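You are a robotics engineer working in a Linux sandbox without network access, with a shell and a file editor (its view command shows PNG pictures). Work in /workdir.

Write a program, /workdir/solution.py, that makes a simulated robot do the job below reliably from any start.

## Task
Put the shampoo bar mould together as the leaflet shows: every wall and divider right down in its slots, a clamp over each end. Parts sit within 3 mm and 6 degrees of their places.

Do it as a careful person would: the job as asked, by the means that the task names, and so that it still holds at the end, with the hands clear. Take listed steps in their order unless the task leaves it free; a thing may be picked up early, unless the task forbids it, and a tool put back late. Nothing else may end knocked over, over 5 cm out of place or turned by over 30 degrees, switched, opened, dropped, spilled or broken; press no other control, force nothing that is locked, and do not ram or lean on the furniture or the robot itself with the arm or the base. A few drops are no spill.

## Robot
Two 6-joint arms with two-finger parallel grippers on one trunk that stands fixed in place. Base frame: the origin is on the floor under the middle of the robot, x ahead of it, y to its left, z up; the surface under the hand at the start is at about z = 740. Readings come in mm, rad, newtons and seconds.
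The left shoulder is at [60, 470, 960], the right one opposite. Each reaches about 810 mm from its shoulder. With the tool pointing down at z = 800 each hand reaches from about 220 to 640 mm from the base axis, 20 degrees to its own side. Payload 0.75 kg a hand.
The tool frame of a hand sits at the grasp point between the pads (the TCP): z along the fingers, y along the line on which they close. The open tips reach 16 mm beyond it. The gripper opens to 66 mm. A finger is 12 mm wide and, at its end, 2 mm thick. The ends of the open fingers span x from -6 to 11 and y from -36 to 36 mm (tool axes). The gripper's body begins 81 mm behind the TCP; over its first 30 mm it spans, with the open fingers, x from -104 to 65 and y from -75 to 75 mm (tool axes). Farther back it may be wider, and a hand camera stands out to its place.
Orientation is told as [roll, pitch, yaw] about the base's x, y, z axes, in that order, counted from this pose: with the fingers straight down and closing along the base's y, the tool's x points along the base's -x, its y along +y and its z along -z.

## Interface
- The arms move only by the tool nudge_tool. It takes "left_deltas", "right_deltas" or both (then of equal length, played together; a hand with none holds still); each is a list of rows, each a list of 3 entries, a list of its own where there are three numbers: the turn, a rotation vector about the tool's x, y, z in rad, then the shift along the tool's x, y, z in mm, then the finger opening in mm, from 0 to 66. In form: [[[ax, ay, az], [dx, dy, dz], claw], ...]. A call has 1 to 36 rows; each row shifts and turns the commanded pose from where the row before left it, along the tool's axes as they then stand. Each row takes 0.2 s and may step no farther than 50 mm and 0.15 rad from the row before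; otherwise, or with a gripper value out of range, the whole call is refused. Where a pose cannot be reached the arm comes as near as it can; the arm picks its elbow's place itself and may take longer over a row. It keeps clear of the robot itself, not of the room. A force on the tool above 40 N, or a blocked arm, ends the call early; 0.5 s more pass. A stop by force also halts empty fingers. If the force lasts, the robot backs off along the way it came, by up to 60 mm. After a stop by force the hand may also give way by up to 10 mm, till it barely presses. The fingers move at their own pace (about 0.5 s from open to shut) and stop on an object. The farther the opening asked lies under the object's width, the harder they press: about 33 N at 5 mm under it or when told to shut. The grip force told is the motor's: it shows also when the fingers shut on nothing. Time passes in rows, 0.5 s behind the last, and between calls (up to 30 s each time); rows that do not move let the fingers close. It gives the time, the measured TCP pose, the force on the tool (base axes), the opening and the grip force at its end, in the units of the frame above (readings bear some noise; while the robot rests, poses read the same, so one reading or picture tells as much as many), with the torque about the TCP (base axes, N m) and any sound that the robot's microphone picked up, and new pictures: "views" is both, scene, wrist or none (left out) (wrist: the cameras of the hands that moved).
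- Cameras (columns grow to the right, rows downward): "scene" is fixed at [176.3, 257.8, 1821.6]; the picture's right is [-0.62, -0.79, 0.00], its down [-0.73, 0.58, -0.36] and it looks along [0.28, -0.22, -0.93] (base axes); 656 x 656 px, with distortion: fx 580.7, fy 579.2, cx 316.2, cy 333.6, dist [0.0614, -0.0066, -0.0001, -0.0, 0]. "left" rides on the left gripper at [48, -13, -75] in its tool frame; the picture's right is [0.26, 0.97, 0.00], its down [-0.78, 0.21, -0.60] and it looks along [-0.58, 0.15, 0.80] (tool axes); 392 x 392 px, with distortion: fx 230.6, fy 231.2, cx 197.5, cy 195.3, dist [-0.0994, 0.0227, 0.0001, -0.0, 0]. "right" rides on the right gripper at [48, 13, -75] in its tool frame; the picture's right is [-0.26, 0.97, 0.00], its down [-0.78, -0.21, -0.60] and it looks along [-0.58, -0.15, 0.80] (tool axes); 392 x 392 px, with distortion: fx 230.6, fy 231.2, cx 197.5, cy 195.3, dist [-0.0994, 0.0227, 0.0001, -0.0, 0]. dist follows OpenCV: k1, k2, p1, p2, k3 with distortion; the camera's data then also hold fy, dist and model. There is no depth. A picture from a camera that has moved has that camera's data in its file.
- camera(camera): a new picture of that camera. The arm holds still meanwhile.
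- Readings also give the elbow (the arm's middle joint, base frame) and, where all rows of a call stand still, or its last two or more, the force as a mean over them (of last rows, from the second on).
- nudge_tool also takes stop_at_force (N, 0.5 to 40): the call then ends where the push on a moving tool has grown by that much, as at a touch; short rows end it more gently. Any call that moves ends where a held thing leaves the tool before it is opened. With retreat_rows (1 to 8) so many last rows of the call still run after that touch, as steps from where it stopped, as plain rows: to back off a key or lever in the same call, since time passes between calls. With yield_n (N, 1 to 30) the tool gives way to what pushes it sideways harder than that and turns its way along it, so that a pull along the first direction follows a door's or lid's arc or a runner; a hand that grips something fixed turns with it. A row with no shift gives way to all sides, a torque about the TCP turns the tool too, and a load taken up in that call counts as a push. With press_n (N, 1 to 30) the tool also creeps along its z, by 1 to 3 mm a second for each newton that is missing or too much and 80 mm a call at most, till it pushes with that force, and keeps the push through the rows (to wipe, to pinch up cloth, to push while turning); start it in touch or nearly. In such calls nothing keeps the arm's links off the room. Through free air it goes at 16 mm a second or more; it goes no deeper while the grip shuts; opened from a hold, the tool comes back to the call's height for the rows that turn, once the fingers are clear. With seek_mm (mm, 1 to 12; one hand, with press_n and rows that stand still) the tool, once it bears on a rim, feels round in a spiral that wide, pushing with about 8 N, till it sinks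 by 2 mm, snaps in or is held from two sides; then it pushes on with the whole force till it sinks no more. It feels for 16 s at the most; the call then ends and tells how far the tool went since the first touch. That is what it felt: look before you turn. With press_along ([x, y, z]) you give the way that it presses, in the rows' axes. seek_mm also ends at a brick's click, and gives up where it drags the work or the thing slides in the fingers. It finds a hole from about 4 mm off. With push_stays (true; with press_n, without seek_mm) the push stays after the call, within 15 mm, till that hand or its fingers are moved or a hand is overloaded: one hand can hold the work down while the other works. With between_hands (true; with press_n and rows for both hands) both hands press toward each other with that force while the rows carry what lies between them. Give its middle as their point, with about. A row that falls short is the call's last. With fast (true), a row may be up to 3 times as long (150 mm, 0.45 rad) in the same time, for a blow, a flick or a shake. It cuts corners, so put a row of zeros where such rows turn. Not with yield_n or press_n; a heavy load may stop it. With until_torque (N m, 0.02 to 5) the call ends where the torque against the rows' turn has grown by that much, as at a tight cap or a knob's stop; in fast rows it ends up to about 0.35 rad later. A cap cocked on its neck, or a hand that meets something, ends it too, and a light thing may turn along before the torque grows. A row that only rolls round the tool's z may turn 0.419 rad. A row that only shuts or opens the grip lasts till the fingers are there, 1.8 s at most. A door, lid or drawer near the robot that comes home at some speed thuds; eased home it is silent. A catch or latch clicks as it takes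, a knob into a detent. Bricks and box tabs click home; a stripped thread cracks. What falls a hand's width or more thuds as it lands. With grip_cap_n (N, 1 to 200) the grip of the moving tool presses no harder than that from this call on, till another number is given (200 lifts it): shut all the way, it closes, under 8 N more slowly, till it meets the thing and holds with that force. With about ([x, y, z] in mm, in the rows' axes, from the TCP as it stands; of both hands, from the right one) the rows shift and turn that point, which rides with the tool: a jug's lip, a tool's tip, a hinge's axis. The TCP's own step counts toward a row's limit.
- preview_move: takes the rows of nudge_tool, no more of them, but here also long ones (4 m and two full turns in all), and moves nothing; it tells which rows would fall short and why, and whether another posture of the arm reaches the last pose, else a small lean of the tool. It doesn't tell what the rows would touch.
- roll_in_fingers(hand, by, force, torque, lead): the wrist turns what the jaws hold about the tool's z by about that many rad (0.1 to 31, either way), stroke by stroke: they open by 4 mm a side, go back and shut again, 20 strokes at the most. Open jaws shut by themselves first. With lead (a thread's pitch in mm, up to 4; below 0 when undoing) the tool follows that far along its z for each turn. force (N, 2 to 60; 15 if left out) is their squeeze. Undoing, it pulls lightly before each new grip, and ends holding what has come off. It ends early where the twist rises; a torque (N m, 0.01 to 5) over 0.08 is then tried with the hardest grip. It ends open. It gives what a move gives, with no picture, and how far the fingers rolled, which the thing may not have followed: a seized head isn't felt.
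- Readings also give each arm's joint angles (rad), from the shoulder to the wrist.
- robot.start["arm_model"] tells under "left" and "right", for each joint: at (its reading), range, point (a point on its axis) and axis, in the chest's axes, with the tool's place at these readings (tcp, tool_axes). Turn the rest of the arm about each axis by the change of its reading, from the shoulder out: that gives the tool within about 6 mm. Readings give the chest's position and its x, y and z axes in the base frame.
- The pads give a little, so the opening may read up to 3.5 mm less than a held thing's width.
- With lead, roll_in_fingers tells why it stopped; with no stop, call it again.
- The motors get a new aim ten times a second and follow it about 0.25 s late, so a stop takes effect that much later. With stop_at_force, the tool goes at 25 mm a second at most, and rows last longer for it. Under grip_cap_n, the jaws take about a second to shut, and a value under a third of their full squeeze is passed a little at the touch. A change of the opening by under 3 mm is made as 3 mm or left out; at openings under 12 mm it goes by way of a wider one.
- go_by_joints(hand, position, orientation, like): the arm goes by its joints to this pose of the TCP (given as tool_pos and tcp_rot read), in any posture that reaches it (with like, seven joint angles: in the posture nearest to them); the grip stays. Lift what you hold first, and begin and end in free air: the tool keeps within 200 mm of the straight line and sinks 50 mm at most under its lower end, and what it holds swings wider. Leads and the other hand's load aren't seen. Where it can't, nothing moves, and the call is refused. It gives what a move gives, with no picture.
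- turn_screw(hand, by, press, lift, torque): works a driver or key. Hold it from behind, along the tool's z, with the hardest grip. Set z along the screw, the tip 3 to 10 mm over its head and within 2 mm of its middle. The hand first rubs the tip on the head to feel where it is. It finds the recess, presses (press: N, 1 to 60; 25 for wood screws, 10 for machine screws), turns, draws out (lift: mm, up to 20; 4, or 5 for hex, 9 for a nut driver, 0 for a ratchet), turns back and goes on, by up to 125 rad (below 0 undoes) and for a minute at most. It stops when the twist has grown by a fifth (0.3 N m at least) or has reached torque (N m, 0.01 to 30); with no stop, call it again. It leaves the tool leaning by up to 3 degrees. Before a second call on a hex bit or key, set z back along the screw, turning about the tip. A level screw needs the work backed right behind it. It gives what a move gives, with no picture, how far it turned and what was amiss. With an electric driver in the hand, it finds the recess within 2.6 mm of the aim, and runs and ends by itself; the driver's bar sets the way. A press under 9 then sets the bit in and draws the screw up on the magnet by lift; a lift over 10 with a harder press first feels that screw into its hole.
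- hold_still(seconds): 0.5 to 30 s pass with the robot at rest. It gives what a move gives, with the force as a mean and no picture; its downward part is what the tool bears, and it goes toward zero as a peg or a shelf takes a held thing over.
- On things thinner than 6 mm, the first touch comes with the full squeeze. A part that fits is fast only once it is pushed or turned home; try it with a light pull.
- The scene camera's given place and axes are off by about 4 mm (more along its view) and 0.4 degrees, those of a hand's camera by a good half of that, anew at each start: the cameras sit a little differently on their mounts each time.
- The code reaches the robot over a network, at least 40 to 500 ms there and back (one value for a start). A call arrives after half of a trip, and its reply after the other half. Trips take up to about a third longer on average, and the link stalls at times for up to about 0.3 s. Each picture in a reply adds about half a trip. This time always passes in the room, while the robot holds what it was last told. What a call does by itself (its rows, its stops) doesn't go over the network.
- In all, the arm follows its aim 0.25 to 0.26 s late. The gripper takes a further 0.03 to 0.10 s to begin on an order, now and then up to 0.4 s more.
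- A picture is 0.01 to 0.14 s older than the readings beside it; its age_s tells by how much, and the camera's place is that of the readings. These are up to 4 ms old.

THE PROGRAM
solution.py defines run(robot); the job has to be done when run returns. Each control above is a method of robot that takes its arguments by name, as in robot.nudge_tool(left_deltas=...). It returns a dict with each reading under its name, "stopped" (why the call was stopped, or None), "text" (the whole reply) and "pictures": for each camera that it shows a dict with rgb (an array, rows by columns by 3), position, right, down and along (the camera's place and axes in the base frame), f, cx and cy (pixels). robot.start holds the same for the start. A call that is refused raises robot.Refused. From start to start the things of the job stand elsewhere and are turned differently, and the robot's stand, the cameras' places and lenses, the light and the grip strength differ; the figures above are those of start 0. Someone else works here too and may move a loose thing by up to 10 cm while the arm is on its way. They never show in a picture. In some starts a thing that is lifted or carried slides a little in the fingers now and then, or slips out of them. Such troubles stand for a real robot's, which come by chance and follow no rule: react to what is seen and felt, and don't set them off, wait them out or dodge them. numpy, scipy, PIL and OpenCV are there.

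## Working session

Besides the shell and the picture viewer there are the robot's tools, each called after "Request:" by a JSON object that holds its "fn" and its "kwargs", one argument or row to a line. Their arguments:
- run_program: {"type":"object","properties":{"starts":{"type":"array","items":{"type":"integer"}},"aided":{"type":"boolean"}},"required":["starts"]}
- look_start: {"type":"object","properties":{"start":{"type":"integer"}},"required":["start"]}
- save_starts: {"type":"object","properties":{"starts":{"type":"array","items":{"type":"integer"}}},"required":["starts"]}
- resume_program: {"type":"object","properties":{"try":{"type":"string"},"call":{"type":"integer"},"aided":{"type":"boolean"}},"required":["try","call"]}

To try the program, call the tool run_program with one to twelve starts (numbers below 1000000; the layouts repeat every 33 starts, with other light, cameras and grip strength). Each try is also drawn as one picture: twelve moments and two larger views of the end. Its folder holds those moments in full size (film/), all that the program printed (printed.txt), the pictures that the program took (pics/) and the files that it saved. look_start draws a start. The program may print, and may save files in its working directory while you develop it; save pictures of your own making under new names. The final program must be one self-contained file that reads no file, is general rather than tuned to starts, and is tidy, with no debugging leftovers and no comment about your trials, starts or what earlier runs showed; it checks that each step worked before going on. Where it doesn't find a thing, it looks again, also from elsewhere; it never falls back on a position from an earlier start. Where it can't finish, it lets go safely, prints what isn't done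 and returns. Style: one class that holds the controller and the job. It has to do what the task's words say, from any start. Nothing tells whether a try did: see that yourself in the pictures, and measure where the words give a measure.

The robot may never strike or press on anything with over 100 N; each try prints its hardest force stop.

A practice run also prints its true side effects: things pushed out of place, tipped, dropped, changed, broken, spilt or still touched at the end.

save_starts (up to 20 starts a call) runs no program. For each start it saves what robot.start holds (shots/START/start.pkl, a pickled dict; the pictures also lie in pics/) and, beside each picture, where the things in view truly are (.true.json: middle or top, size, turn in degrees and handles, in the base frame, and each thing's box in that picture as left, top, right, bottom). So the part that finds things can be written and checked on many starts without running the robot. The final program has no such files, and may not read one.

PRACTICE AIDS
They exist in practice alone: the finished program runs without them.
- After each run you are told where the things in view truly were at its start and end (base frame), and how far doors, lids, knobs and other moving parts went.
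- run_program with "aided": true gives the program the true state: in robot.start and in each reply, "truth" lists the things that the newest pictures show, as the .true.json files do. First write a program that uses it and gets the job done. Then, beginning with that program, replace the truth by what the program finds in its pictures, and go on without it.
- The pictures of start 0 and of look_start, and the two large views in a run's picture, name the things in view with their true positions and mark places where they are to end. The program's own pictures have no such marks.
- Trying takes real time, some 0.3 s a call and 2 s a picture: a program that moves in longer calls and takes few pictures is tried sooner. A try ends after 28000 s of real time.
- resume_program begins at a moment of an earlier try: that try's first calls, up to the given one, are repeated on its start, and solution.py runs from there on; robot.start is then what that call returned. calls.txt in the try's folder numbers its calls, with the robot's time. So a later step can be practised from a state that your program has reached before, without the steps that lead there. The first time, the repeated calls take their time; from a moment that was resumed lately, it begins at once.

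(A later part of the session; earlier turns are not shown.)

```bash
cd /workdir && ls && wc -l src/*
```

```text
an1.py
an2.py
an3.py
an4.py
build.py
core.py
core_old.py
dd.py
dev.py
kin.py
kk.py
kres0.pkl
kres1.pkl
kres_1.1_.04_3.pkl
kres_1.5_.025.pkl
kres_1.5_.04_2.pkl
kres_1.5_.06.pkl
ktrue.pkl
kv.py
lib0.py
modes
mont.py
o0.txt
o1.txt
p1.py
p10.py
p11.py
p12.py
p2.py
p3.py
p4.py
p5.py
p6.py
p7.py
p8.py
p9.py
pics
replay.py
runs
shots
sm.py
sol_024.py
solution.py
src
src_024
start0
sub.py
t1.py
t10.py
t11.py
t12.py
t13.py
t14.py
t15.py
t16.py
t17.py
t18.py
t19.py
t2.py
t20.py
t21.py
t22.py
t23.py
t24.py
t25.py
t26.py
t3.py
t4.py
t5.py
t6.py
t7.py
t8.py
t9.py
tab.py
tfind.py
v
vis.py
zz.py
   72 src/a_geom.py
   98 src/b_arm.py
  189 src/c_parts.py
  305 src/d_vis.py
  208 src/e_motion.py
  219 src/f_find.py
  485 src/g_job.py
  151 src/z_dev.py
 1727 total
```

```bash
cd /workdir && cat src/g_job*
```

```text
    # ------------------------------------------------------------ making room

    def room_round(self, thing, T):
        """The free space on the bench round a thing, if it stood at T."""
        others = [b for b in self.things() if b.parent is None and b is not thing]
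        outline = np.vstack([apply(inv(T) @ world(b), b.shape.points[::5]) for b in others] + [np.full(3, 1e3)])
        beyond = np.abs(outline[:, :2]) - thing.shape.boxes[:, 1, :2].max(0)
        return (np.linalg.norm(np.maximum(beyond, 0), axis=1) + np.minimum(beyond.max(1), 0)).min()

    def hand_room(self, T, thing):
        """The free space round a hand's body at T, whose fingers are at a thing."""
        balls, radii = apply(T, HAND_BALLS[2:, :3]), HAND_BALLS[2:, 3]
        points = np.vstack([apply(world(b), b.shape.points[::7]) for b in self.things() if b is not thing])
        ground = np.where((balls[:, 0] + radii > CLUTTER_X) & (np.abs(balls[:, 1]) + radii > CLUTTER_Y), CLUTTER_Z, TABLE_Z)
        room = np.minimum(np.linalg.norm(balls[:, None] - points, axis=2).min(1), balls[:, 2] - ground) - radii
        return room.min()

    def arm_cost(self, hand, T):
        """How awkward it is for an arm to have its tool at T."""
        return strain(self.joints(hand, T)) + 0.2 * max(0, 15 - deck_room(T))

    def work_cost(self, hand, T, thing):
        """How awkward it is for a hand to be at T with its fingers at a thing."""
        return self.arm_cost(hand, T) + 0.3 * max(0, 12 - self.hand_room(T, thing))

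    def free_place(self, hand, thing, cost):
        """The pose on the open table near a hand that has room round it for a thing and the least further cost."""
        places = [flat(x, y * SIDE[hand], TABLE_Z, yaw) for x in range(290, 400, 25) for y in range(170, 440, 35)
                  for yaw in np.arange(0, 2 * np.pi, np.pi / 8)]
        places = sorted(((self.room_round(thing, T), T) for T in places), key=lambda p: -p[0])[:len(places) // 2]
        return min(places, key=lambda p: cost(p[1]) + 0.08 * max(0, 40 - p[0]) + 0.003 * abs(p[1][1, 3]))[1]

    def pull(self, hand, thing, grip, width, route):
        """Grips the base or a board, or a part that stands on it, and slides it along a route."""
        arm = self.arms[hand]
        arm.claw = 66.0
        self.travel(hand, self.within_reach(hand, shifted(world(thing) @ grip, (0, 0, 120))))
        self.confirm(hand, thing)
        self.glide(hand, shifted(world(thing) @ grip, (0, 0, 55)), step=15)
        self.confirm(hand, thing)
        rim = width == RIM_WIDTH
        arm.claw = width + (16 if rim else 24)
        for aside in (0, 3, -3):
            self.settle(hand, shifted(world(thing) @ grip @ frame((0, aside, 0)), (0, 0, 14)), within=0.9)
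            self.slide(hand, (0, 0, -14 - 5 * rim))
            if (self.pose(hand) - world(thing) @ grip)[2, 3] < 4.5:
                break
        self.set_claw(hand, 0.0)
        require(self.grips_well(hand, width), f'the {thing.name} is not in the fingers')
        grip, lead = inv(world(thing)) @ self.pose(hand), np.array([0, 0, -2.0 * rim, 0, 0, 0])
        # The arm and the grip give, so the hand leads by as much as the thing is seen to trail.
        for k, T in enumerate(route + route[-1:] * 2):
            if k >= len(route) and pose_distance(T, world(thing)) < 22:
                break
            goal, held = T @ grip, inv(self.pose(hand)) @ world(thing)
            self.glide(hand, frame(goal[:3, 3] + lead[:3], rot(lead[3:]) @ goal[:3, :3]), step=6, free=False)
            require(self.grips_well(hand, width, 12), f'the {thing.name} has slipped out of the fingers')
            thing.local, thing.doubt = on_table(self.pose(hand) @ held), 5.0
            self.confirm(hand, thing)
            miss = np.r_[(goal - world(thing) @ grip)[:2, 3], 0, 0, 0, wrap(yaw_of(T) - yaw_of(world(thing)))]
            lead = np.clip(lead + 0.7 * miss, *np.outer((-1, 1), (35, 35, 2, 0, 0, 0.35 if rim else 0.1)))
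        self.glide(hand, blend(self.pose(hand), world(thing) @ grip, 0.7), free=False)
        self.set_claw(hand, width + (7 if rim else 14))
        self.lift(hand, 50)
        arm.claw, thing.doubt = 66.0, 5.0
        self.lift(hand, 70, step=20)
        self.confirm(hand, thing)

    def draw_board_near(self, hand, limit):
        """Pulls a board toward the robot, if a part on it would have to tilt beyond the limit to be reached."""
        board, start = self.boards[hand], world(self.boards[hand])
        parts, toward = self.group(board)[1:], (shoulder(hand) - start[:3, 3]) * [1, 1, 0]
        for way in range(0, 160, 10):
            board.local = goal = shifted(start, way * toward / np.linalg.norm(toward))
            most = EASY_TILT if way else limit
            if all(any(self.tilt_to_take(hand, p, grip) <= most for grip, _ in self.grips(p.kind)[::-1]) for p in parts):
                break
        board.local = start
        if way:
            grips = [(p.home @ flat(0, 0, 0, flip) @ hold((offset * (p.kind.length / 2 - 12), 0, 20 - p.kind.height / 2), lean), p)
                     for p in parts for flip in (0, np.pi) for offset in (-1, 0, 1) for lean in (0, 0.2, 0.4)]
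            grip, part = min(grips, key=lambda g: 0.02 * abs(apply(g[0], (0, 0, FINGER_TIP))[0]) + 0.01 * g[0][1, 3]
                             + max(strain(self.joints(hand, T @ g[0])) for T in (start, goal)))
            self.pull(hand, board, grip, part.kind.thick, [blend(start, goal, k / 3) for k in (1, 2, 3)])
            board.drawn += (world(board) - start)[:3, 3]
            for clamp in self.parts:
                clamp.found = clamp.found and not (clamp.parent is None and clamp.hand == hand)
            self.survey()

    def put_board_back(self, hand):
        """Slides a board that has been drawn near back to its place, by its block."""
        board = self.boards[hand]
        if np.linalg.norm(board.drawn) > 30:
            self.survey()
            start = world(board)
            goal = shifted(start, -board.drawn)
            grip = min((flat(0, BLOCK_AT, 0, flip) @ hold((0, 0, 18), lean) for flip in (0, np.pi) for lean in (0, 0.2)),
                       key=lambda g: max(strain(self.joints(hand, T @ g)) for T in (start, goal)))
            self.pull(hand, board, grip, BLOCK_WIDTH, [blend(start, goal, k / 3) for k in (1, 2, 3)])
            board.drawn += (world(board) - start)[:3, 3]

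    def base_routes(self):
        """Ways of the base to where both arms work well, each with a cost for its length and for lack of room."""
        start = world(self.base)
        goals = [flat(x, y, TABLE_Z, WORK_YAW + yaw) for x in (345, 365, 385) for y in range(-40, 90, 15) for yaw in (-0.05, 0.05)]
        costs = [0.15 * T[0, 3] + 0.15 * abs(T[1, 3]) - min(self.room_round(self.base, T), 35) for T in goals]
        for k, early, aside, part in itertools.product(np.argsort(costs)[:14], (0, 0.3, 0.6), (-30, 0, 30), (0, 0.3, 0.6, 1)):
            x, y = (start[:2, 3] * (1 - early) + goals[k][:2, 3] * early) + (0, aside)
            middle = flat(x, y, TABLE_Z, yaw_of(start) + part * wrap(yaw_of(goals[k]) - yaw_of(start)))
            route = [blend(A, B, n / 4) for A, B in ((start, middle), (middle, goals[k])) for n in range(1, 5)]
            room = min(15, *[self.room_round(self.base, T) for T in route])
            yield costs[k] - room + 0.05 * (pose_distance(start, middle) + pose_distance(middle, goals[k])), route

    def base_grips(self):
        """The grips that a free hand can take on a side wall in the base, or else on a rim, each with a cost."""
        walls = [(p.local[1, 3], 52, SIDE_WALL.thick) for p in self.group(self.base)[1:] if p.kind is SIDE_WALL]
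        for hand, (y, z, width), flip, x, lean in itertools.product(
                HANDS, walls or [(s * RIM_AT, 17, RIM_WIDTH) for s in (-1, 1)], (0, np.pi), (-80, -40, 0, 40, 80), (0.15, 0.3, 0.45, 0.6)):
            grip = flat(x, y, 0, flip) @ hold((0, 0, z), lean)
            cost = self.work_cost(hand, world(self.base) @ grip, self.base)
            if cost < 4 and self.arms[hand].held is None:
                yield NS(cost=cost + abs(lean - 0.2) + 0.3 * (hand == 'right'), hand=hand, grip=grip, width=width)

    def draw_base_near(self):
        """Slides the base toward where both arms work well, by a grip that makes it turn as it should of itself."""
        base, start = self.base, world(self.base)
        if 310 < start[0, 3] < 410 and -60 < start[1, 3] < 100 and abs(wrap(yaw_of(start) - WORK_YAW)) < 0.22:
            return
        grips, pairs, options = list(self.base_grips()), [], []
        require(grips, 'the base is out of reach')
        for cost, route in self.base_routes():
            twisting = drag_lever([start] + route, np.array([g.grip[:2, 3] for g in grips]))
            pairs += [(cost + 0.3 * max(0, lever - 25) + 8 * g.cost, g, route) for g, lever in zip(grips, twisting)]
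        for cost, g, route in sorted(pairs, key=lambda p: p[0])[:300]:
            strains = list(itertools.takewhile(lambda c: c < 4, (self.work_cost(g.hand, T @ g.grip, base) for T in route)))
            options.append((cost + 8 * max(strains, default=np.inf) - 10 * len(strains), g, route[:len(strains)]))
        _, g, route = min(options, key=lambda o: o[0])
        self.park(OTHER[g.hand])
        self.pull(g.hand, base, g.grip, g.width, route)

    # ------------------------------------------------------------ taking a part

    @staticmethod
    def grips(kind):
        """The tool's poses on a part, each with a cost."""
        return [(flat(0, 0, 0, flip) @ hold((-offset, 0, kind.height / 2 - kind.grip), lean),
                 1.2 * abs(lean - 0.3) + 0.008 * abs(offset - 10) + 0.5 * (lean < 0))
                for flip in (0, np.pi) for lean in np.radians(range(-24, 37, 6)) for offset in kind.offsets]

    def tilted(self, hand, part, tilt):
        """A part's pose when it is tilted on its lower edge toward the arm's shoulder."""
        T = upright(part)
        return T @ turned(part.kind.foot, (tilt * np.sign(T[:3, 1] @ (T[:3, 3] - shoulder(hand))), 0, 0))

    def tilt_to_take(self, hand, part, grip):
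        """How far a part has to tilt in its holder for the arm to reach this grip on it."""
        for tilt in np.linspace(0, MOST_TILT, 16):
            q = self.joints(hand, self.tilted(hand, part, tilt) @ grip)
            if abs(q[5]) > 2.8:
                break
            if joint_room(q) > 0:
                return tilt
        return np.inf

    def seat_cost(self, hand, kind, grip):
        """How awkward it is to bring a part home with the tool at this pose on the base."""
        cost = max(self.arm_cost(hand, shifted(world(self.base) @ grip, (0, 0, z))) for z in (0, kind.depth + 15))
        pads = np.mgrid[-9:15:2, -1:2:2, -14:18:5].reshape(3, -1).T * [1, kind.thick / 2 + 2.5, 1]
        return cost + 100 * (cost > 50 or any(inside(p.shape.boxes, apply(inv(p.home) @ grip, pads)).any()
                                              for p in self.parts if self.fitted(p)))

    def plan(self, hand, part, seats):
        """The easiest way to take a part from where it stands to one of these poses on the base."""
        kind, options = part.kind, []
        for grip, cost in self.grips(kind):
            strains = [self.seat_cost(hand, kind, seat @ grip) for seat in seats]
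            tilt = self.tilt_to_take(hand, part, grip) if min(strains) < 50 else np.inf
            if tilt < np.inf:
                options.append(NS(cost=cost + min(strains) + 14 * tilt + 200 * max(0, tilt - 0.12), grip=grip, tilt=tilt,
                                  seat=seats[np.argmin(strains)], near_end=np.sign(grip[0, 0]), width=kind.thick,
                                  rest=frame(-kind.foot)))
        return min(options, key=lambda o: o.cost, default=NS(cost=np.inf))

    def hover(self, hand, goal, height=65):
        """Goes to where the camera sees the whole of what is to be gripped at the goal."""
        self.arms[hand].claw = 66.0
        self.travel(hand, self.within_reach(hand, shifted(goal, (0, 0, height) + 35 * goal[:3, 0] * [1, 1, 0])))

    def grasp(self, hand, part, plan, supposed, opening):
        """Closes the fingers on a part as planned, which brings it into the supposed pose, and lifts it."""
        arm, goal = self.arms[hand], supposed @ plan.grip
        arm.plan, arm.claw, gap = plan, min(66.0, opening), 0 if stands(part) else 16
        self.glide(hand, goal @ frame((0, 0, -32)), step=12)
        self.settle(hand, goal @ frame((0, 0, -gap)), goal[:3, 2], within=1.2, tries=3)
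        if gap and self.creep(hand, gap * goal[:3, 2]):
            self.slide(hand, -3 * goal[:3, 2])
        self.set_claw(hand, 0.0)
        require(self.grips_well(hand, plan.width), f'the {part.name} is not in the fingers')
        missed = untwist(inv(goal) @ self.pose(hand)) * [1, 0, 1, 0, 1, 0]
        self.lift(hand, 32 + part.kind.depth * (part.parent is self.base), step=6)
        require(self.grips_well(hand, plan.width), f'the {part.name} has slipped out of the fingers')
        part.parent, part.local, part.home, arm.held = arm.tool, inv(goal @ twist(missed)) @ supposed, None, part

    def grips_well(self, hand, width, spare=2.5):
        return max(1.2, width - 4.5) < self.reading[hand + '_width'] < width + spare

    def pick(self, hand, part, seats):
        """Takes a part, while the other hand goes to watch the place for it."""
        kind, plan = part.kind, None
        for _ in range(4):
            last, plan = plan, self.plan(hand, part, seats)
            require(plan.cost < np.inf, f'the {part.name} is out of reach')
            taken = self.tilted(hand, part, plan.tilt)
            if last and pose_distance(taken @ plan.grip, self.pose(hand)) < 150:
                break
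            self.hover(hand, taken @ plan.grip)
            self.post_watcher(OTHER[hand], part, plan)
            self.confirm(hand, part)
        lean = abs(untwist(inv(taken) @ world(part))[3])
        opening = kind.thick + (14 if part.parent is self.base else 22 + 2 * kind.height * lean)
        self.grasp(hand, part, plan, taken, opening)

    def post_watcher(self, hand, part, plan):
        seat = world(self.base) @ plan.seat
        watch = self.watch_pose(hand, apply(seat, part.kind.foot + (0, 0, part.kind.depth)),
                                [shifted(seat @ plan.grip, (0, 0, z)) for z in (0, 45, 90)])
        if pose_distance(watch, self.pose(hand)) > 25:
            self.arms[hand].claw = 66.0
            self.travel(hand, watch)
            self.confirm(hand, self.base)

    def stand_up(self, hand, clamp):
        """Takes a fallen clamp by its knob with a leaning hand, and stands it on the table.

        If the hand cannot get at it so, it first lays the clamp where it can.
        """
        def easiest(T, plans):
            return min(((self.work_cost(hand, T @ plan.grip, clamp), plan) for plan in plans), key=lambda p: p[0])

        self.inspect(hand, clamp)
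        for most in (2, 4, 6):
            T = world(clamp)
            cost, plan = easiest(T, knob_grips(T, LEANING))
            if cost < most:
                plan.rest = frame(-CLAMP.foot)
                self.carry(hand, clamp, plan)
                break
            cost, plan = easiest(T, leg_grips() if T[2, 2] < -0.5 else knob_grips(T, UPRIGHT))
            require(cost < 8, 'the clamp is out of reach')
            plan.rest = frame((0, 0, 7), (-np.sign(plan.grip[1, 2]) * np.pi / 2, 0, 0))
            self.carry(hand, clamp, plan, lambda T: min(10, easiest(T, knob_grips(T, LEANING))[0]))
        require(stands(clamp), 'the clamp does not stand')

    def inspect(self, hand, part):
        self.arms[hand].claw = 66.0
        self.travel(hand, self.view_pose(hand, world(part)[:3, 3], 190))
        self.confirm(hand, part)

    def carry(self, hand, part, plan, further=lambda T: 0):
        """Takes a part that lies on the bench to a free place."""
        self.travel(hand, self.within_reach(hand, shifted(world(part) @ plan.grip @ frame((0, 0, -45)), (0, 0, 25))))
        self.confirm(hand, part)
        self.grasp(hand, part, plan, world(part), plan.width + 24)
        self.put_down(hand, further)
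        self.inspect(hand, part)

    def put_down(self, hand, further=lambda T: 0):
        """Lowers the held part onto a free place of the table until it bears, and lets it go."""
        arm = self.arms[hand]
        part, rest = arm.held, arm.plan.rest
        goal = self.free_place(hand, part, lambda T: self.work_cost(hand, T @ rest @ inv(part.local), part) + further(T @ rest)) @ rest
        self.travel(hand, shifted(goal @ inv(part.local), (0, 0, 16)))
        self.creep(hand, np.array([0, 0, -26]))
        self.set_claw(hand, arm.plan.width + 24)
        attach(part, None)
        part.local, part.found, part.doubt, arm.held = shifted(goal, (part.local - goal)[:3, 3] * [1, 1, 0]), True, 5.0, None
        self.glide(hand, shifted(self.pose(hand) @ frame((0, 0, -20)), (0, 0, 25)), free=False)

    # ------------------------------------------------------------ putting a part in

    def watch(self, hand, part, doubt):
        """Looks with both hands at a held part and at the base."""
        part.doubt = doubt
        require(self.grips_well(hand, part.kind.thick), f'the {part.name} has slipped out of the fingers')
        if not self.look([OTHER[hand], hand], part, self.base):
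            self.confirm(OTHER[hand], self.base)
            raise RuntimeError(f'the {part.name} is not seen in the fingers')

    def aim(self, part, seat):
        """The seat in the room, shifted and turned as the walls that take the part's ends stand."""
        mouths, moves = apply(seat, part.kind.corners + (0, 0, part.kind.depth - 3)), np.zeros((2, 3))
        for wall in self.group(self.base)[1:]:
            if wall.home is not None and wall.kind.thick > 5:
                near = inside(wall.shape.boxes + [[-7], [7]], apply(inv(wall.home), mouths))
                moves[near] = (apply(wall.local @ inv(wall.home), mouths) - mouths)[near] @ seat[:3, :3]
        return world(self.base) @ seat @ flat(*moves.mean(0)[:2], 0, (moves[1, 1] - moves[0, 1]) / part.kind.length)

    def misses(self, part, seat):
        """How far a part's two lower corners are from their places, along it, across it and up."""
        return apply(inv(world(self.base) @ seat) @ world(part), part.kind.corners) - part.kind.corners

    def entry(self, part, plan, rise, dither=(0, 0)):
        """The tool's pose with the part's first corner rise mm above the slots, on the slanted way into them."""
        kind, end = part.kind, plan.near_end
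        lead = kind.leads[0] - rise * (kind.leads[1] - kind.leads[0]) / STAGGER
        tilt = turned(kind.foot + (end * kind.length / 2, 0, 0), (0, end * STAGGER / kind.length, 0))
        return self.aim(part, plan.seat) @ frame((end * lead + dither[0], dither[1], kind.depth + rise)) @ tilt @ inv(part.local)

    def corners_in(self, hand, part, plan):
        """Looks how many of a held part's lower corners are in their slots."""
        self.watch(hand, part, 1.0)
        misses = self.misses(part, plan.seat)
        return (misses[:, 2] < part.kind.depth - 2.5).sum() * (np.abs(misses[:, :2]).max() < 5)

    def enter(self, hand, part, plan, dither):
        """Leads a held part's lower corners into their slots one after the other, and tells whether both are in."""
        kind, end = part.kind, plan.near_end
        self.settle(hand, self.entry(part, plan, 10, dither), within=1.2, tries=2)
        self.watch(hand, part, 0.4)
        way = (self.entry(part, plan, -STAGGER) - self.entry(part, plan, 4))[:3, 3]
        self.settle(hand, self.entry(part, plan, 4, dither), way / 10, apply(part.local, kind.corners))
        self.slide(hand, 1.1 * way)
        self.lift(hand, -5, step=3)
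        count = self.corners_in(hand, part, plan)
        for lead, sweep in SWEEPS:
            if count == 1:
                level = self.aim(part, plan.seat) @ frame((end * lead * kind.leads[1], 0, kind.depth - 6))
                goals = [level @ turned(kind.corners[int(end > 0)], (0, 0, aside / kind.length)) @ inv(part.local) for aside in sweep]
                self.glide(hand, *goals, step=1.5, free=False)
                self.glide(hand, goals[-1], step=1.5, free=False)
                count = self.corners_in(hand, part, plan)
        return count == 2

    def lower(self, hand, part, plan):
        """Lets a held part down its slots, moving it about where it catches, and tells whether it is still in them."""
        wiggles, wiggle, height = iter(WIGGLES), (0, 0), self.misses(part, plan.seat)[:, 2].mean()
        while wiggle:
            before, goal = height, max(height - 13, -3)
            self.glide(hand, self.aim(part, plan.seat) @ frame((*wiggle, goal)) @ inv(part.local), step=4, free=False)
            height = min(before, self.misses(part, plan.seat)[:, 2].mean())
            if height < 1.5:
                return True
            wiggle = next(wiggles, None) if before - height < 0.4 * (before - goal) else (0, 0)
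        return self.corners_in(hand, part, plan) == 2

    def centre(self, hand, clamp, plan):
        """Sets a clamp, which no slot guides, down anew until it is seen to lie right over the end wall."""
        for _ in range(3):
            self.watch(hand, clamp, 1.0)
            across = self.misses(clamp, plan.seat)[:, 1]
            if abs(across.mean()) < 1.0 and np.abs(across).max() < 2.2:
                break
            self.lift(hand, 5, step=3)
            self.settle(hand, self.aim(clamp, plan.seat) @ frame((0, 0, 4)) @ inv(clamp.local), points=apply(clamp.local, CLAMP.corners))
            self.slide(hand, (0, 0, -7))

    def sits_well(self, part, seat):
        misses = self.misses(part, seat)
        (_, across, height), turn = misses.mean(0), np.linalg.norm(untwist(inv(seat) @ part.local)[3:])
        return (np.abs(misses) < (7, 2.7, 2.7)).all() and height < 2 and turn < 0.09 and (part.kind is not CLAMP or abs(across) < 2.1)

    def insert(self, hand, part):
        """Puts the held part into its place, lets go, and checks that it sits right down."""
        arm = self.arms[hand]
        plan = arm.plan
        self.post_watcher(OTHER[hand], part, plan)
        over = self.entry(part, plan, 10)
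        self.travel(hand, shifted(over, (0, 0, max(15, TRAVEL_Z - 20 - over[2, 3]))))
        self.watch(hand, part, 2.0)
        for dither in DITHERS:
            if self.enter(hand, part, plan, dither) and self.lower(hand, part, plan):
                break
            self.lift(hand, max(26, part.kind.depth + 14 - self.misses(part, plan.seat)[:, 2].min()))
        else:
            raise RuntimeError(f'the {part.name} does not go into its slots')
        if part.kind is CLAMP:
            self.centre(hand, part, plan)
        self.set_claw(hand, part.kind.thick + 14)
        attach(part, self.base)
        arm.held = None
        self.lift(hand, 35)
        self.check_seat(hand, part, plan.seat)

    def check_seat(self, hand, part, seat):
        """Looks whether a part that has been let go sits right down. It may have dropped into its place on its own."""
        sights = []
        for T in (part.local, seat):
            part.local, part.doubt = T, 3.0
            sights.append((self.look([OTHER[hand], hand], part, self.base), part.local))
            if sights[-1][0] > 0.7 and self.sits_well(part, seat):
                break
        clarity, part.local = max(sights, key=lambda s: s[0])
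        require(clarity and self.sits_well(part, seat), f'the {part.name} does not sit right down')
        play = np.array([1, 2.7, 0, 0.09, 0, 0.09])
        part.local, part.home = seat @ twist(np.clip(untwist(inv(seat) @ part.local), -play, play)), seat

    # ------------------------------------------------------------ the job

    def fitted(self, part):
        return part.parent is self.base and part.home is not None

    def choose(self, hand, kind, seats):
        """The part to fit next: one that is under way, else the one that leaves the easiest work."""
        waiting = [p for p in self.parts if p.kind is kind and p.hand == hand and not self.fitted(p)]
        begun = [p for p in waiting if p.parent is self.base or p is self.arms[hand].held]
        if begun or len(waiting) == 1:
            return (begun or waiting)[0]
        last = [s for _, k, s in STEPS if k is kind][-1]
        costs = [self.plan(hand, p, seats).cost + (self.plan(hand, waiting[p is waiting[0]], last).cost if len(waiting) == 2 else 0)
                 for p in waiting]
        return waiting[np.argmin(costs)]

    def make_room(self):
        self.survey()
        for hand in HANDS:
            self.draw_board_near(hand, FAIR_TILT)

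    def fit_part(self, hand, kind, seats):
        arm = self.arms[hand]
        self.survey()
        if arm.held is not None and arm.plan.seat is None:
            self.put_down(hand)
        if arm.held is None:
            self.draw_board_near(hand, MOST_TILT)
        for _ in range(2):
            self.draw_base_near()
        part = self.choose(hand, kind, seats)
        if arm.held is None and kind is CLAMP and not stands(part):
            self.stand_up(hand, part)
        if arm.held is None:
            self.pick(hand, part, seats)
        self.insert(hand, part)

    def lose(self, hand):
        """Takes note that a part has left the fingers. A clamp is sought anew; a plate may have dropped into its slots."""
        arm = self.arms[hand]
        part, arm.held = arm.held, None
        if part.kind is CLAMP:
            attach(part, None)
            part.found = False
        else:
            part.parent, part.local, part.doubt = self.base, arm.plan.seat, 5.0

    def draw_back(self, hand):
        """Frees a hand after a setback and raises it, with its part if it still has one."""
        arm = self.arms[hand]
        if arm.held is not None and not self.grips_well(hand, arm.plan.width):
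            self.lose(hand)
        if arm.held is None and arm.claw == 0:
            self.set_claw(hand, self.reading[hand + '_width'] + 10)
        self.lift(hand, max(0, TRAVEL_Z - self.pose(hand)[2, 3]))
        if not arm.command_known and self.pose(hand)[2, 3] > TRAVEL_Z - 30:
            self.go_by_joints(hand, self.joints(hand, self.within_reach(hand, self.pose(hand), 0.1)))

    def persist(self, step, *arguments):
        """Tries a step until it has worked, and gives the last setback if it never does."""
        for _ in range(TRIES):
            try:
                return step(*arguments)
            except (RuntimeError, self.robot.Refused) as setback:
                complaint = str(setback)
                for hand in HANDS:
                    self.draw_back(hand)
                self.base.found = False
        return complaint

    def clear_away(self, hand):
        """Puts down what a hand still holds, and leaves the hand clear of the bench."""
        if self.arms[hand].held is not None:
            self.put_down(hand)
        self.park(hand)

    def build(self):
        self.persist(self.make_room)
        for number, step in enumerate(STEPS):
            complaint = self.persist(self.fit_part, *step)
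            if complaint:
                print(f'Not done, as {complaint}:', ', '.join(kind.name for _, kind, _ in STEPS[number:]))
                break
        for step, hand in itertools.product((self.clear_away, self.put_board_back, self.park), HANDS):
            self.persist(step, hand)


def run(robot):
    MouldBuilder(robot).build()
```

```bash
cd /workdir && cat src/a_geom.py src/b_arm.py src/c_parts.py
```

```text
"""Puts the shampoo bar mould together.

Lengths are in mm and angles in rad. Poses are 4 x 4 matrices. The things on the bench are box models whose
edges are fitted to the pictures; the arms are steered in joint space, where their play can be allowed for.
"""
import itertools
from types import SimpleNamespace as NS

import cv2
import numpy as np
from scipy.linalg import block_diag
from scipy.spatial.transform import Rotation


# ---------------------------------------------------------------- poses

def rot(v):
    return cv2.Rodrigues(np.asarray(v, float))[0]


def rotvec(R):
    return Rotation.from_matrix(R).as_rotvec()


def frame(p=(0, 0, 0), r=(0, 0, 0)):
    """The pose at the place p, turned by the matrix or rotation vector r."""
    T, r = np.eye(4), np.asarray(r, float)
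    T[:3, :3] = r if r.ndim == 2 else rot(r)
    T[:3, 3] = p
    return T


def flat(x, y, z, yaw=0.0):
    return frame((x, y, z), (0, 0, yaw))


def yaw_of(T):
    return np.arctan2(T[1, 0], T[0, 0])


def wrap(angle, period=2 * np.pi):
    return (angle + period / 2) % period - period / 2


def inv(T):
    return frame(-T[:3, :3].T @ T[:3, 3], T[:3, :3].T)


def apply(T, points):
    return np.asarray(points, float) @ T[:3, :3].T + T[:3, 3]


def twist(d):
    return frame(d[:3], d[3:])


def untwist(T):
    return np.r_[T[:3, 3], rotvec(T[:3, :3])]


def blend(A, B, share):
    return A @ twist(share * untwist(inv(A) @ B))


def shifted(T, shift):
    return frame(T[:3, 3] + shift, T[:3, :3])


def turned(point, turn):
    """The motion that turns about a point."""
    return frame(point, turn) @ frame(-np.asarray(point, float))


# ---------------------------------------------------------------- arms

HANDS = ('left', 'right')
SIDE = {'left': 1, 'right': -1}
OTHER = {'left': 'right', 'right': 'left'}
UPPER_ARM, FOREARM, HAND = np.array([59.55, 0, 300]), 300.0, 199.7
# The elbow is kept well bent, since a straight arm reads its own friction as a great force.
JOINT_RANGE = np.array([[-3.0, -1.75, 0.56, -1.5, 0.2, -3.0], [3.0, 1.215, 3.0, 1.5, 2.17, 3.0]])
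COMMAND_RANGE = np.array([[-3.04, -1.8, 0.205, -3.0, 0.1, -3.04], [3.04, 1.2205, 3.1, 3.0, 2.19, 3.04]])
JOINT_PLAY = np.array([2.8, 15, 7.5, 2.5, 2.5, 3]) * 1e-3
FINGERS_DOWN = np.diag([-1.0, 1, -1])
FINGER_TIP = 16.0
TRAVEL_Z = 905.0
# The front edge and the top of the deck on which the arms stand.
DECK_X, DECK_Z = 200.0, 845.0
# Balls (x, y, z, radius) that enclose a hand and its cameras.
HAND_BALLS = np.array([(0, 0, -5, 38), (0, 0, -50, 55), (-70, 0, -100, 42), (40, 0, -95, 35), (0, 45, -95, 35),
                       (0, -45, -95, 35), (0, 0, -150, 55), (0, 0, -200, 45)], float)


def shoulder(hand):
    return np.array([60, 470 * SIDE[hand], 960.0])


def forward(hand, q):
    s = -SIDE[hand]
    waist, forearm = rot((0, 0, s * q[0])), rot((0, q[1] + q[2], 0))
    wrist = shoulder(hand) + waist @ (rot((0, q[1], 0)) @ UPPER_ARM + FOREARM * forearm[:, 2])
    R = waist @ forearm @ rot((0, 0, s * q[3])) @ rot((0, q[4], 0)) @ rot((0, 0, s * q[5]))
    return frame(wrist + HAND * R[:, 2], R)


def wrist_of(T):
    return T[:3, 3] - HAND * T[:3, 2]


def arm_balls(hand, T):
    """Balls that enclose the whole arm with its tool at T."""
    q = inverse(hand, T)
    elbow = shoulder(hand) + rot((0, 0, -SIDE[hand] * q[0])) @ rot((0, q[1], 0)) @ UPPER_ARM
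    links = np.vstack([np.linspace(shoulder(hand), elbow, 9), np.linspace(elbow, wrist_of(T), 9)])
    return np.vstack([np.c_[links, np.full(len(links), 52)], np.c_[apply(T, HAND_BALLS[:, :3]), HAND_BALLS[:, 3]]])


def deck_room(T):
    """How far a hand at T is from the robot's deck."""
    x, _, z = apply(T, HAND_BALLS[:, :3]).T
    return (np.hypot(np.maximum(x - DECK_X, 0), np.maximum(z - DECK_Z, 0)) - HAND_BALLS[:, 3]).min()


def bearing(hand, T):
    return np.arctan2(*(T[:3, 3] - shoulder(hand))[1::-1])


def inverse(hand, T):
    """The joint angles for a tool pose, elbow up; beyond its reach the arm points that way."""
    s, upper = -SIDE[hand], np.linalg.norm(UPPER_ARM)
    x, y, z = wrist_of(T) - shoulder(hand)
    bend = np.arccos(np.clip((x * x + y * y + z * z - upper ** 2 - FOREARM ** 2) / (2 * upper * FOREARM), -1, 1))
    pitch = np.arctan2(np.hypot(x, y), z) - np.arctan2(FOREARM * np.sin(bend), upper + FOREARM * np.cos(bend))
    kink, waist = np.arctan2(UPPER_ARM[0], UPPER_ARM[2]), np.arctan2(y, x)
    W = (rot((0, 0, waist)) @ rot((0, pitch + bend, 0))).T @ T[:3, :3]
    return np.array([s * waist, pitch - kink, bend + kink, s * np.arctan2(W[1, 2], W[0, 2]),
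                     np.arccos(np.clip(W[2, 2], -1, 1)), s * np.arctan2(W[2, 1], -W[2, 0])])


def joint_room(q):
    """How far the joints are from their nearest limit."""
    return min((q - JOINT_RANGE[0]).min(), (JOINT_RANGE[1] - q).min())


def joint_rates(hand, q):
    """How the tool shifts and turns with each joint."""
    back = inv(forward(hand, q))
    return np.stack([untwist(back @ forward(hand, q + 1e-4 * e)) / 1e-4 for e in np.eye(6)], 1)


def usual_sag(q):
    """By how much the command differs from the reading of joints that bear the arm's weight."""
    return np.array([0, -0.028 * np.sin(q[1] + 0.2), -0.008, 0, 0, 0])


def pose_distance(A, B):
    d = untwist(inv(A) @ B)
    return np.linalg.norm(d[:3]) + 100 * np.linalg.norm(d[3:])


def strain(q):
    """A cost for postures near the limits, where the arm is hard to steer finely."""
    room = joint_room(q)
    return 100.0 - room if room < 0.03 else 4 * max(0, 0.25 - room) + 2 * max(0, 0.55 - q[4])


def hold(tips, lean):
    """The tool's pose with its fingertips at a point, closing along y and leaning toward -x, where its camera is."""
    return frame(tips, (0, -lean, 0)) @ frame(r=FINGERS_DOWN) @ frame((0, 0, -FINGER_TIP))


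# ---------------------------------------------------------------- the things

TABLE_Z = 740.0
# Other things stand on the bench beside the boards, beyond this x and this y to either side, up to this z.
CLUTTER_X, CLUTTER_Y, CLUTTER_Z = 400.0, 440.0, 830.0
TABLE, BROWN, TAN, WHITE, BOARD, STEEL, BLACK, ROBOT = range(8)
# Each material's lightness, red against blue, and green against both, as logarithms.
COLOURS = np.array([[0, .03, .04], [-.6, .75, -.04], [-.05, .75, .1], [.15, .03, 0], [-.9, -.08, 0], [0, 0, 0],
                    [-1.5, 0, 0], [-1.5, 0, 0]])
OPPONENT = np.array([[.33, .34, .33], [1, 0, -1], [-.5, 1, -.5]])


def inside(boxes, points):
    return ((points[..., None, :] > boxes[:, 0]) & (points[..., None, :] < boxes[:, 1])).all(-1).any(-1)


def shape(boxes, materials, step=1.5):
    """A union of boxes (x0, x1, y0, y1, z0, z1), with points along its outer edges."""
    boxes, materials = np.array(boxes, float).reshape(-1, 3, 2).transpose(0, 2, 1), np.broadcast_to(materials, len(boxes))
    points, along, lines, eye = [np.zeros((0, 3))], [np.zeros((0, 3))], [], np.eye(3)
    for (lo, hi), a in itertools.product(boxes[materials != ROBOT], range(3)):
        b, c = (a + 1) % 3, (a + 2) % 3
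        count = max(1, round((hi[a] - lo[a]) / step))
        for u, v in itertools.product((lo[b], hi[b]), (lo[c], hi[c])):
            X = np.outer(lo[a] + (np.arange(count) + .5) / count * (hi[a] - lo[a]) + 1e-3, eye[a]) + u * eye[b] + v * eye[c]
            filled = sum(inside(boxes, X + .1 * (s * eye[b] + t * eye[c])).astype(int) for s in (-1, 1) for t in (-1, 1))
            points.append(X[filled % 2 == 1])
            along.append(np.tile(eye[a], (len(points[-1]), 1)))
            lines += [(a, u, v)] * len(points[-1])
    return NS(boxes=boxes, materials=materials, points=np.vstack(points), along=np.vstack(along),
              line=np.unique(np.reshape(lines, (-1, 3)), axis=0, return_inverse=True)[1].ravel(), step=step)


def lands(length, slots, y, z):
    """The boxes between slots (middle, width) across a plate, which are wider at their upper mouth."""
    boxes = []
    for flare, heights in ((0, (z[0], z[1] - 2.5)), (1.8, (z[1] - 2.5, z[1]))):
        xs = [-length / 2] + [middle + s * (width + flare) / 2 for middle, width in slots for s in (-1, 1)] + [length / 2]
        boxes += [(a, b, *y, *heights) for a, b in zip(xs[::2], xs[1::2])]
    return boxes


def part_kind(name, size, boxes, materials, depth, leads, offsets, grip=19):
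    """A kind of part: how deep it goes in, how far each end leads as it enters, and where it may be gripped."""
    foot = np.array([0, 0, -size[2] / 2])
    return NS(name=name, length=size[0], thick=size[1], height=size[2], shape=shape(boxes, materials), depth=depth,
              leads=leads, offsets=offsets, grip=grip, foot=foot, corners=foot + np.outer((-.5, .5), (size[0], 0, 0)))


DIVIDERS_AT, ENDS_AT, SIDES_AT = (-60, -20, 20, 60), 105, 56
THIN_SLOTS = [(x, 4.7) for x in DIVIDERS_AT]
# A part's x runs along it and its z is up; the slots of a wall face its +y.
SIDE_WALL = part_kind('side wall', (240, 12, 62), [(-120, 120, -6, 1, -31, 31)]
                      + lands(240, [(-ENDS_AT, 10.7)] + THIN_SLOTS + [(ENDS_AT, 10.7)], (1, 6), (-31, 31)),
                      TAN, depth=12, leads=(-2.0, 1.2), offsets=(0, 40, -40))
END_WALL = part_kind('end wall', (108, 10, 50), [(-54, 54, -5, 0, -25, 25)] + lands(108, [(0, 4.7)], (0, 5), (-25, 25)),
                     TAN, depth=50, leads=(-1.2, 1.2), offsets=(0, 14, 26, -14, -26))
LONG_DIVIDER = part_kind('long divider', (209, 4, 50), [(-104.5, 104.5, -2, 2, -25, -1)] + lands(209, THIN_SLOTS, (-2, 2), (-1, 25)),
                         WHITE, depth=50, leads=(-1.8, 1.5), offsets=(0, 40, -40))
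SHORT_DIVIDER = part_kind('short divider', (109, 4, 62), [(-54.5, 54.5, -2, 2, -5.5, 31), (-54.5, -2.35, -2, 2, -31, -5.5),
                                         (2.35, 54.5, -2, 2, -31, -5.5)],
                          WHITE, depth=50, leads=(-1.5, 1.5), offsets=(16, 26, -16, -26))
CLAMP = part_kind('clamp', (134, 14, 46),
                  [(-66.2, 66.2, -7, 7, 3.9, 6.7), (-66.2, -63.2, -7, 7, -22.8, 3.9), (63.2, 66.2, -7, 7, -22.8, 3.9)]
                  + [(-x, x, -y, y, 6.7, 23) for x, y in ((6.9, 1.4), (5.8, 3.9), (3.9, 5.8), (1.4, 6.9))],
                  [STEEL] * 3 + [BLACK] * 4, depth=27, leads=(1.5, -1.2), offsets=(0,), grip=14.5)
KNOB = np.array([0, 0, 15.5])
# The ways (roll, pitch) in which a clamp may rest: on its feet, on its side or on its back, level or with one end on something.
CLAMP_RESTS = [(0, 0), (np.pi / 2, 0), (0, 0.25), (np.pi, 0), (np.pi, 0.3), (0, 0.55)] + [(np.pi / 2, s) for s in (0.3, -0.3, 0.6, -0.6)]
# The camera's side and the hand's lean for grips on the knob of a lying clamp: those that can stand it up, and others.
LEANING, UPRIGHT = ((1, 0.87), (-1, 0.65)), ((1, 0), (-1, 0), (1, 0.3), (-1, 0.3))

BASE = shape([(-135, 135, -78, 78, 0, 12), (-135, 135, -48.8, 48.8, 12, 24)]
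             + [(-135, 135, y, y + 14.8, 12, 24) for y in (-78, 63.2)]
             + [(x, x + 14, y, y + 14.4, 12, 24) for x in (-135, 121) for y in (-63.2, 48.8)], BROWN)
# How far from its middle the base's friction acts.
BASE_RADIUS = 110
# The fingers go down a little outside a rim's middle, which brings the inner one into the middle of the groove.
RIM_AT, RIM_WIDTH, BLOCK_AT, BLOCK_WIDTH = 72.5, 15.6, -100, 22
PARTS_BOARD = shape([(-142.5, 142.5, -132.5, 132.5, 0, 9), (-48, 48, -111, -89, 9, 38)], BOARD)
# The parts in the holders of each hand's board, whose y runs away from the robot.
HOLDERS = {'left': [(SIDE_WALL, 0, -35), (SIDE_WALL, 0, 30), (LONG_DIVIDER, 0, 100)],
           'right': [(END_WALL, x, 100) for x in (-72, 72)] + [(SHORT_DIVIDER, x, y) for y in (-35, 30) for x in (-72, 72)]}
# The leaflet's steps: the hand, the kind of part, and the poses on the base of which it is to take one.
STEPS = ([('left', SIDE_WALL, [flat(0, s * SIDES_AT, 43, np.pi * (s > 0))]) for s in (1, -1)]
         + [('right', END_WALL, [flat(s * ENDS_AT, 0, 49, s * np.pi / 2)]) for s in (1, -1)]
         + [('left', LONG_DIVIDER, [flat(0, 0, 49, yaw) for yaw in (0, np.pi)])]
         + [('right', SHORT_DIVIDER, [flat(x, 0, 55, s * np.pi / 2) for s in (1, -1)]) for x in DIVIDERS_AT[::-1]]
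         + [(hand, CLAMP, [flat(-SIDE[hand] * ENDS_AT, 0, 70, s * np.pi / 2) for s in (1, -1)]) for hand in HANDS[::-1]])
# A part enters tilted, with one corner this much lower than the other, since the slots have no lead-in along it.
STAGGER = 7.0
# Shifts along and across a part for further tries at its slots, and for freeing it where it catches in them.
DITHERS = ((0, 0), (0, 0), (1, 0), (-1, 0), (0, 1), (0, -1))
WIGGLES = ((2.5, 0), (-2.5, 0), (0, 2.5), (0, -2.5), (4.5, 0), (-4.5, 0))
# While its second corner still rests on top, it is pushed further along and that corner is swept across the slot.
SWEEPS = ((1.3, (2.5, -2.5, 0)), (2.3, (-4, 4, 0)))
WORK_YAW, TRIES = -0.9, 5
# How far a part may have to tilt in its holder for an arm to reach it: with ease, as a rule, and at the most.
EASY_TILT, FAIR_TILT, MOST_TILT = 0.1, 0.165, 0.27


def gripper(opening):
    """Roughly what a hand hides."""
    fingers = [(-7, 9, *sorted((s * opening / 2, s * (opening / 2 + thick))), z - 27, z)
               for s in (-1, 1) for thick, z in ((10, 16), (25, -11), (36, -38))]
    return shape(fingers + [(-104, 65, -45, 45, -220, -78), (-30, 30, -70, 70, -110, -65)], ROBOT)


def body(shape_, local, parent=None, **more):
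    """Something with a pose on its parent; doubt tells how sure that is, and home is its pose in a holder or in its slots."""
    return NS(**{'shape': shape_, 'local': local, 'parent': parent, 'found': True, 'doubt': 0.7, 'home': None, **more})


def world(b):
    return b.local if b.parent is None else world(b.parent) @ b.local


def attach(b, parent):
    b.local, b.parent = world(b) if parent is None else inv(world(parent)) @ world(b), parent


def root(b):
    return b if b.parent is None else root(b.parent)


def rides_on(b, carrier):
    return b is not None and (b is carrier or rides_on(b.parent, carrier))


def loose(shape_, **more):
    """A body that stands free on the bench and has yet to be found."""
    return body(shape_, np.eye(4), found=False, doubt=5.0, **more)


def level_freedom(b, shift, turn, sway=0.0):
    """The twists of a body that slides about on the bench, and that may also rise and tilt by a share of that."""
    back = world(b)[:3, :3].T
    return block_diag(shift * back * [1, 1, sway], turn * back * [sway, sway, 1])


def footed_freedom(kind, spreads):
    """The twists of a part that leans about its lower edge."""
    S = np.diag(np.array(spreads, float))
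    S[1, 3] = -S[3, 3] * kind.height / 2
    return S


def drag_lever(poses, points):
    """The most torque, for each newton of friction, that it takes at each of these points to slide the base through the poses."""
    steps = np.array([untwist(inv(A) @ B)[[0, 1, 5]] * [1, 1, BASE_RADIUS] for A, B in zip(poses, poses[1:])])
    ahead, aside, round_ = (steps / (np.linalg.norm(steps, axis=1, keepdims=True) + 1)).T
    return np.abs(BASE_RADIUS * round_ - points[:, :1] * aside + points[:, 1:] * ahead).max(1)


def on_table(T):
    return flat(T[0, 3], T[1, 3], TABLE_Z, yaw_of(T))


def upright(part):
    """A part's pose without the sideways lean that its holder allows."""
    T = world(part)
    return T @ turned(part.kind.foot, (-np.arctan2(T[2, 1], T[2, 2]), 0, 0))


def stands(part):
    return world(part)[2, 2] > 0.9


def clamp_grip(turn, tips, side, lean):
    """The tool's pose on a lying clamp, closing along it and leaning toward its knob, with the camera on either side."""
    return flat(0, 0, 0, turn) @ frame(tips, [(0, -side, 0), (0, 0, 1), (-side, 0, 0)]) @ hold((0, 0, 0), side * lean) @ frame((-3, 0, 0))


def knob_grips(T, leans):
    """Grips with level jaws on the knob of a clamp that has fallen and lies at T."""
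    return [NS(grip=clamp_grip(np.arctan2(-T[2, 0], T[2, 1]), (0, 6 * np.sin(lean) - 4, 9.7 + 6 * np.cos(lean)), side, lean),
               width=CLAMP.thick, seat=None) for side, lean in leans]


def leg_grips():
    """Grips on a clamp's legs by which it can be turned from its back onto its side."""
    return [NS(grip=clamp_grip(turn, (x, 0, -9), side, -0.8), width=3, seat=None)
            for turn in (0, np.pi) for x in (-64.7, 64.7) for side in (1, -1)]


def require(condition, complaint):
    if not condition:
        raise RuntimeError(complaint)
```

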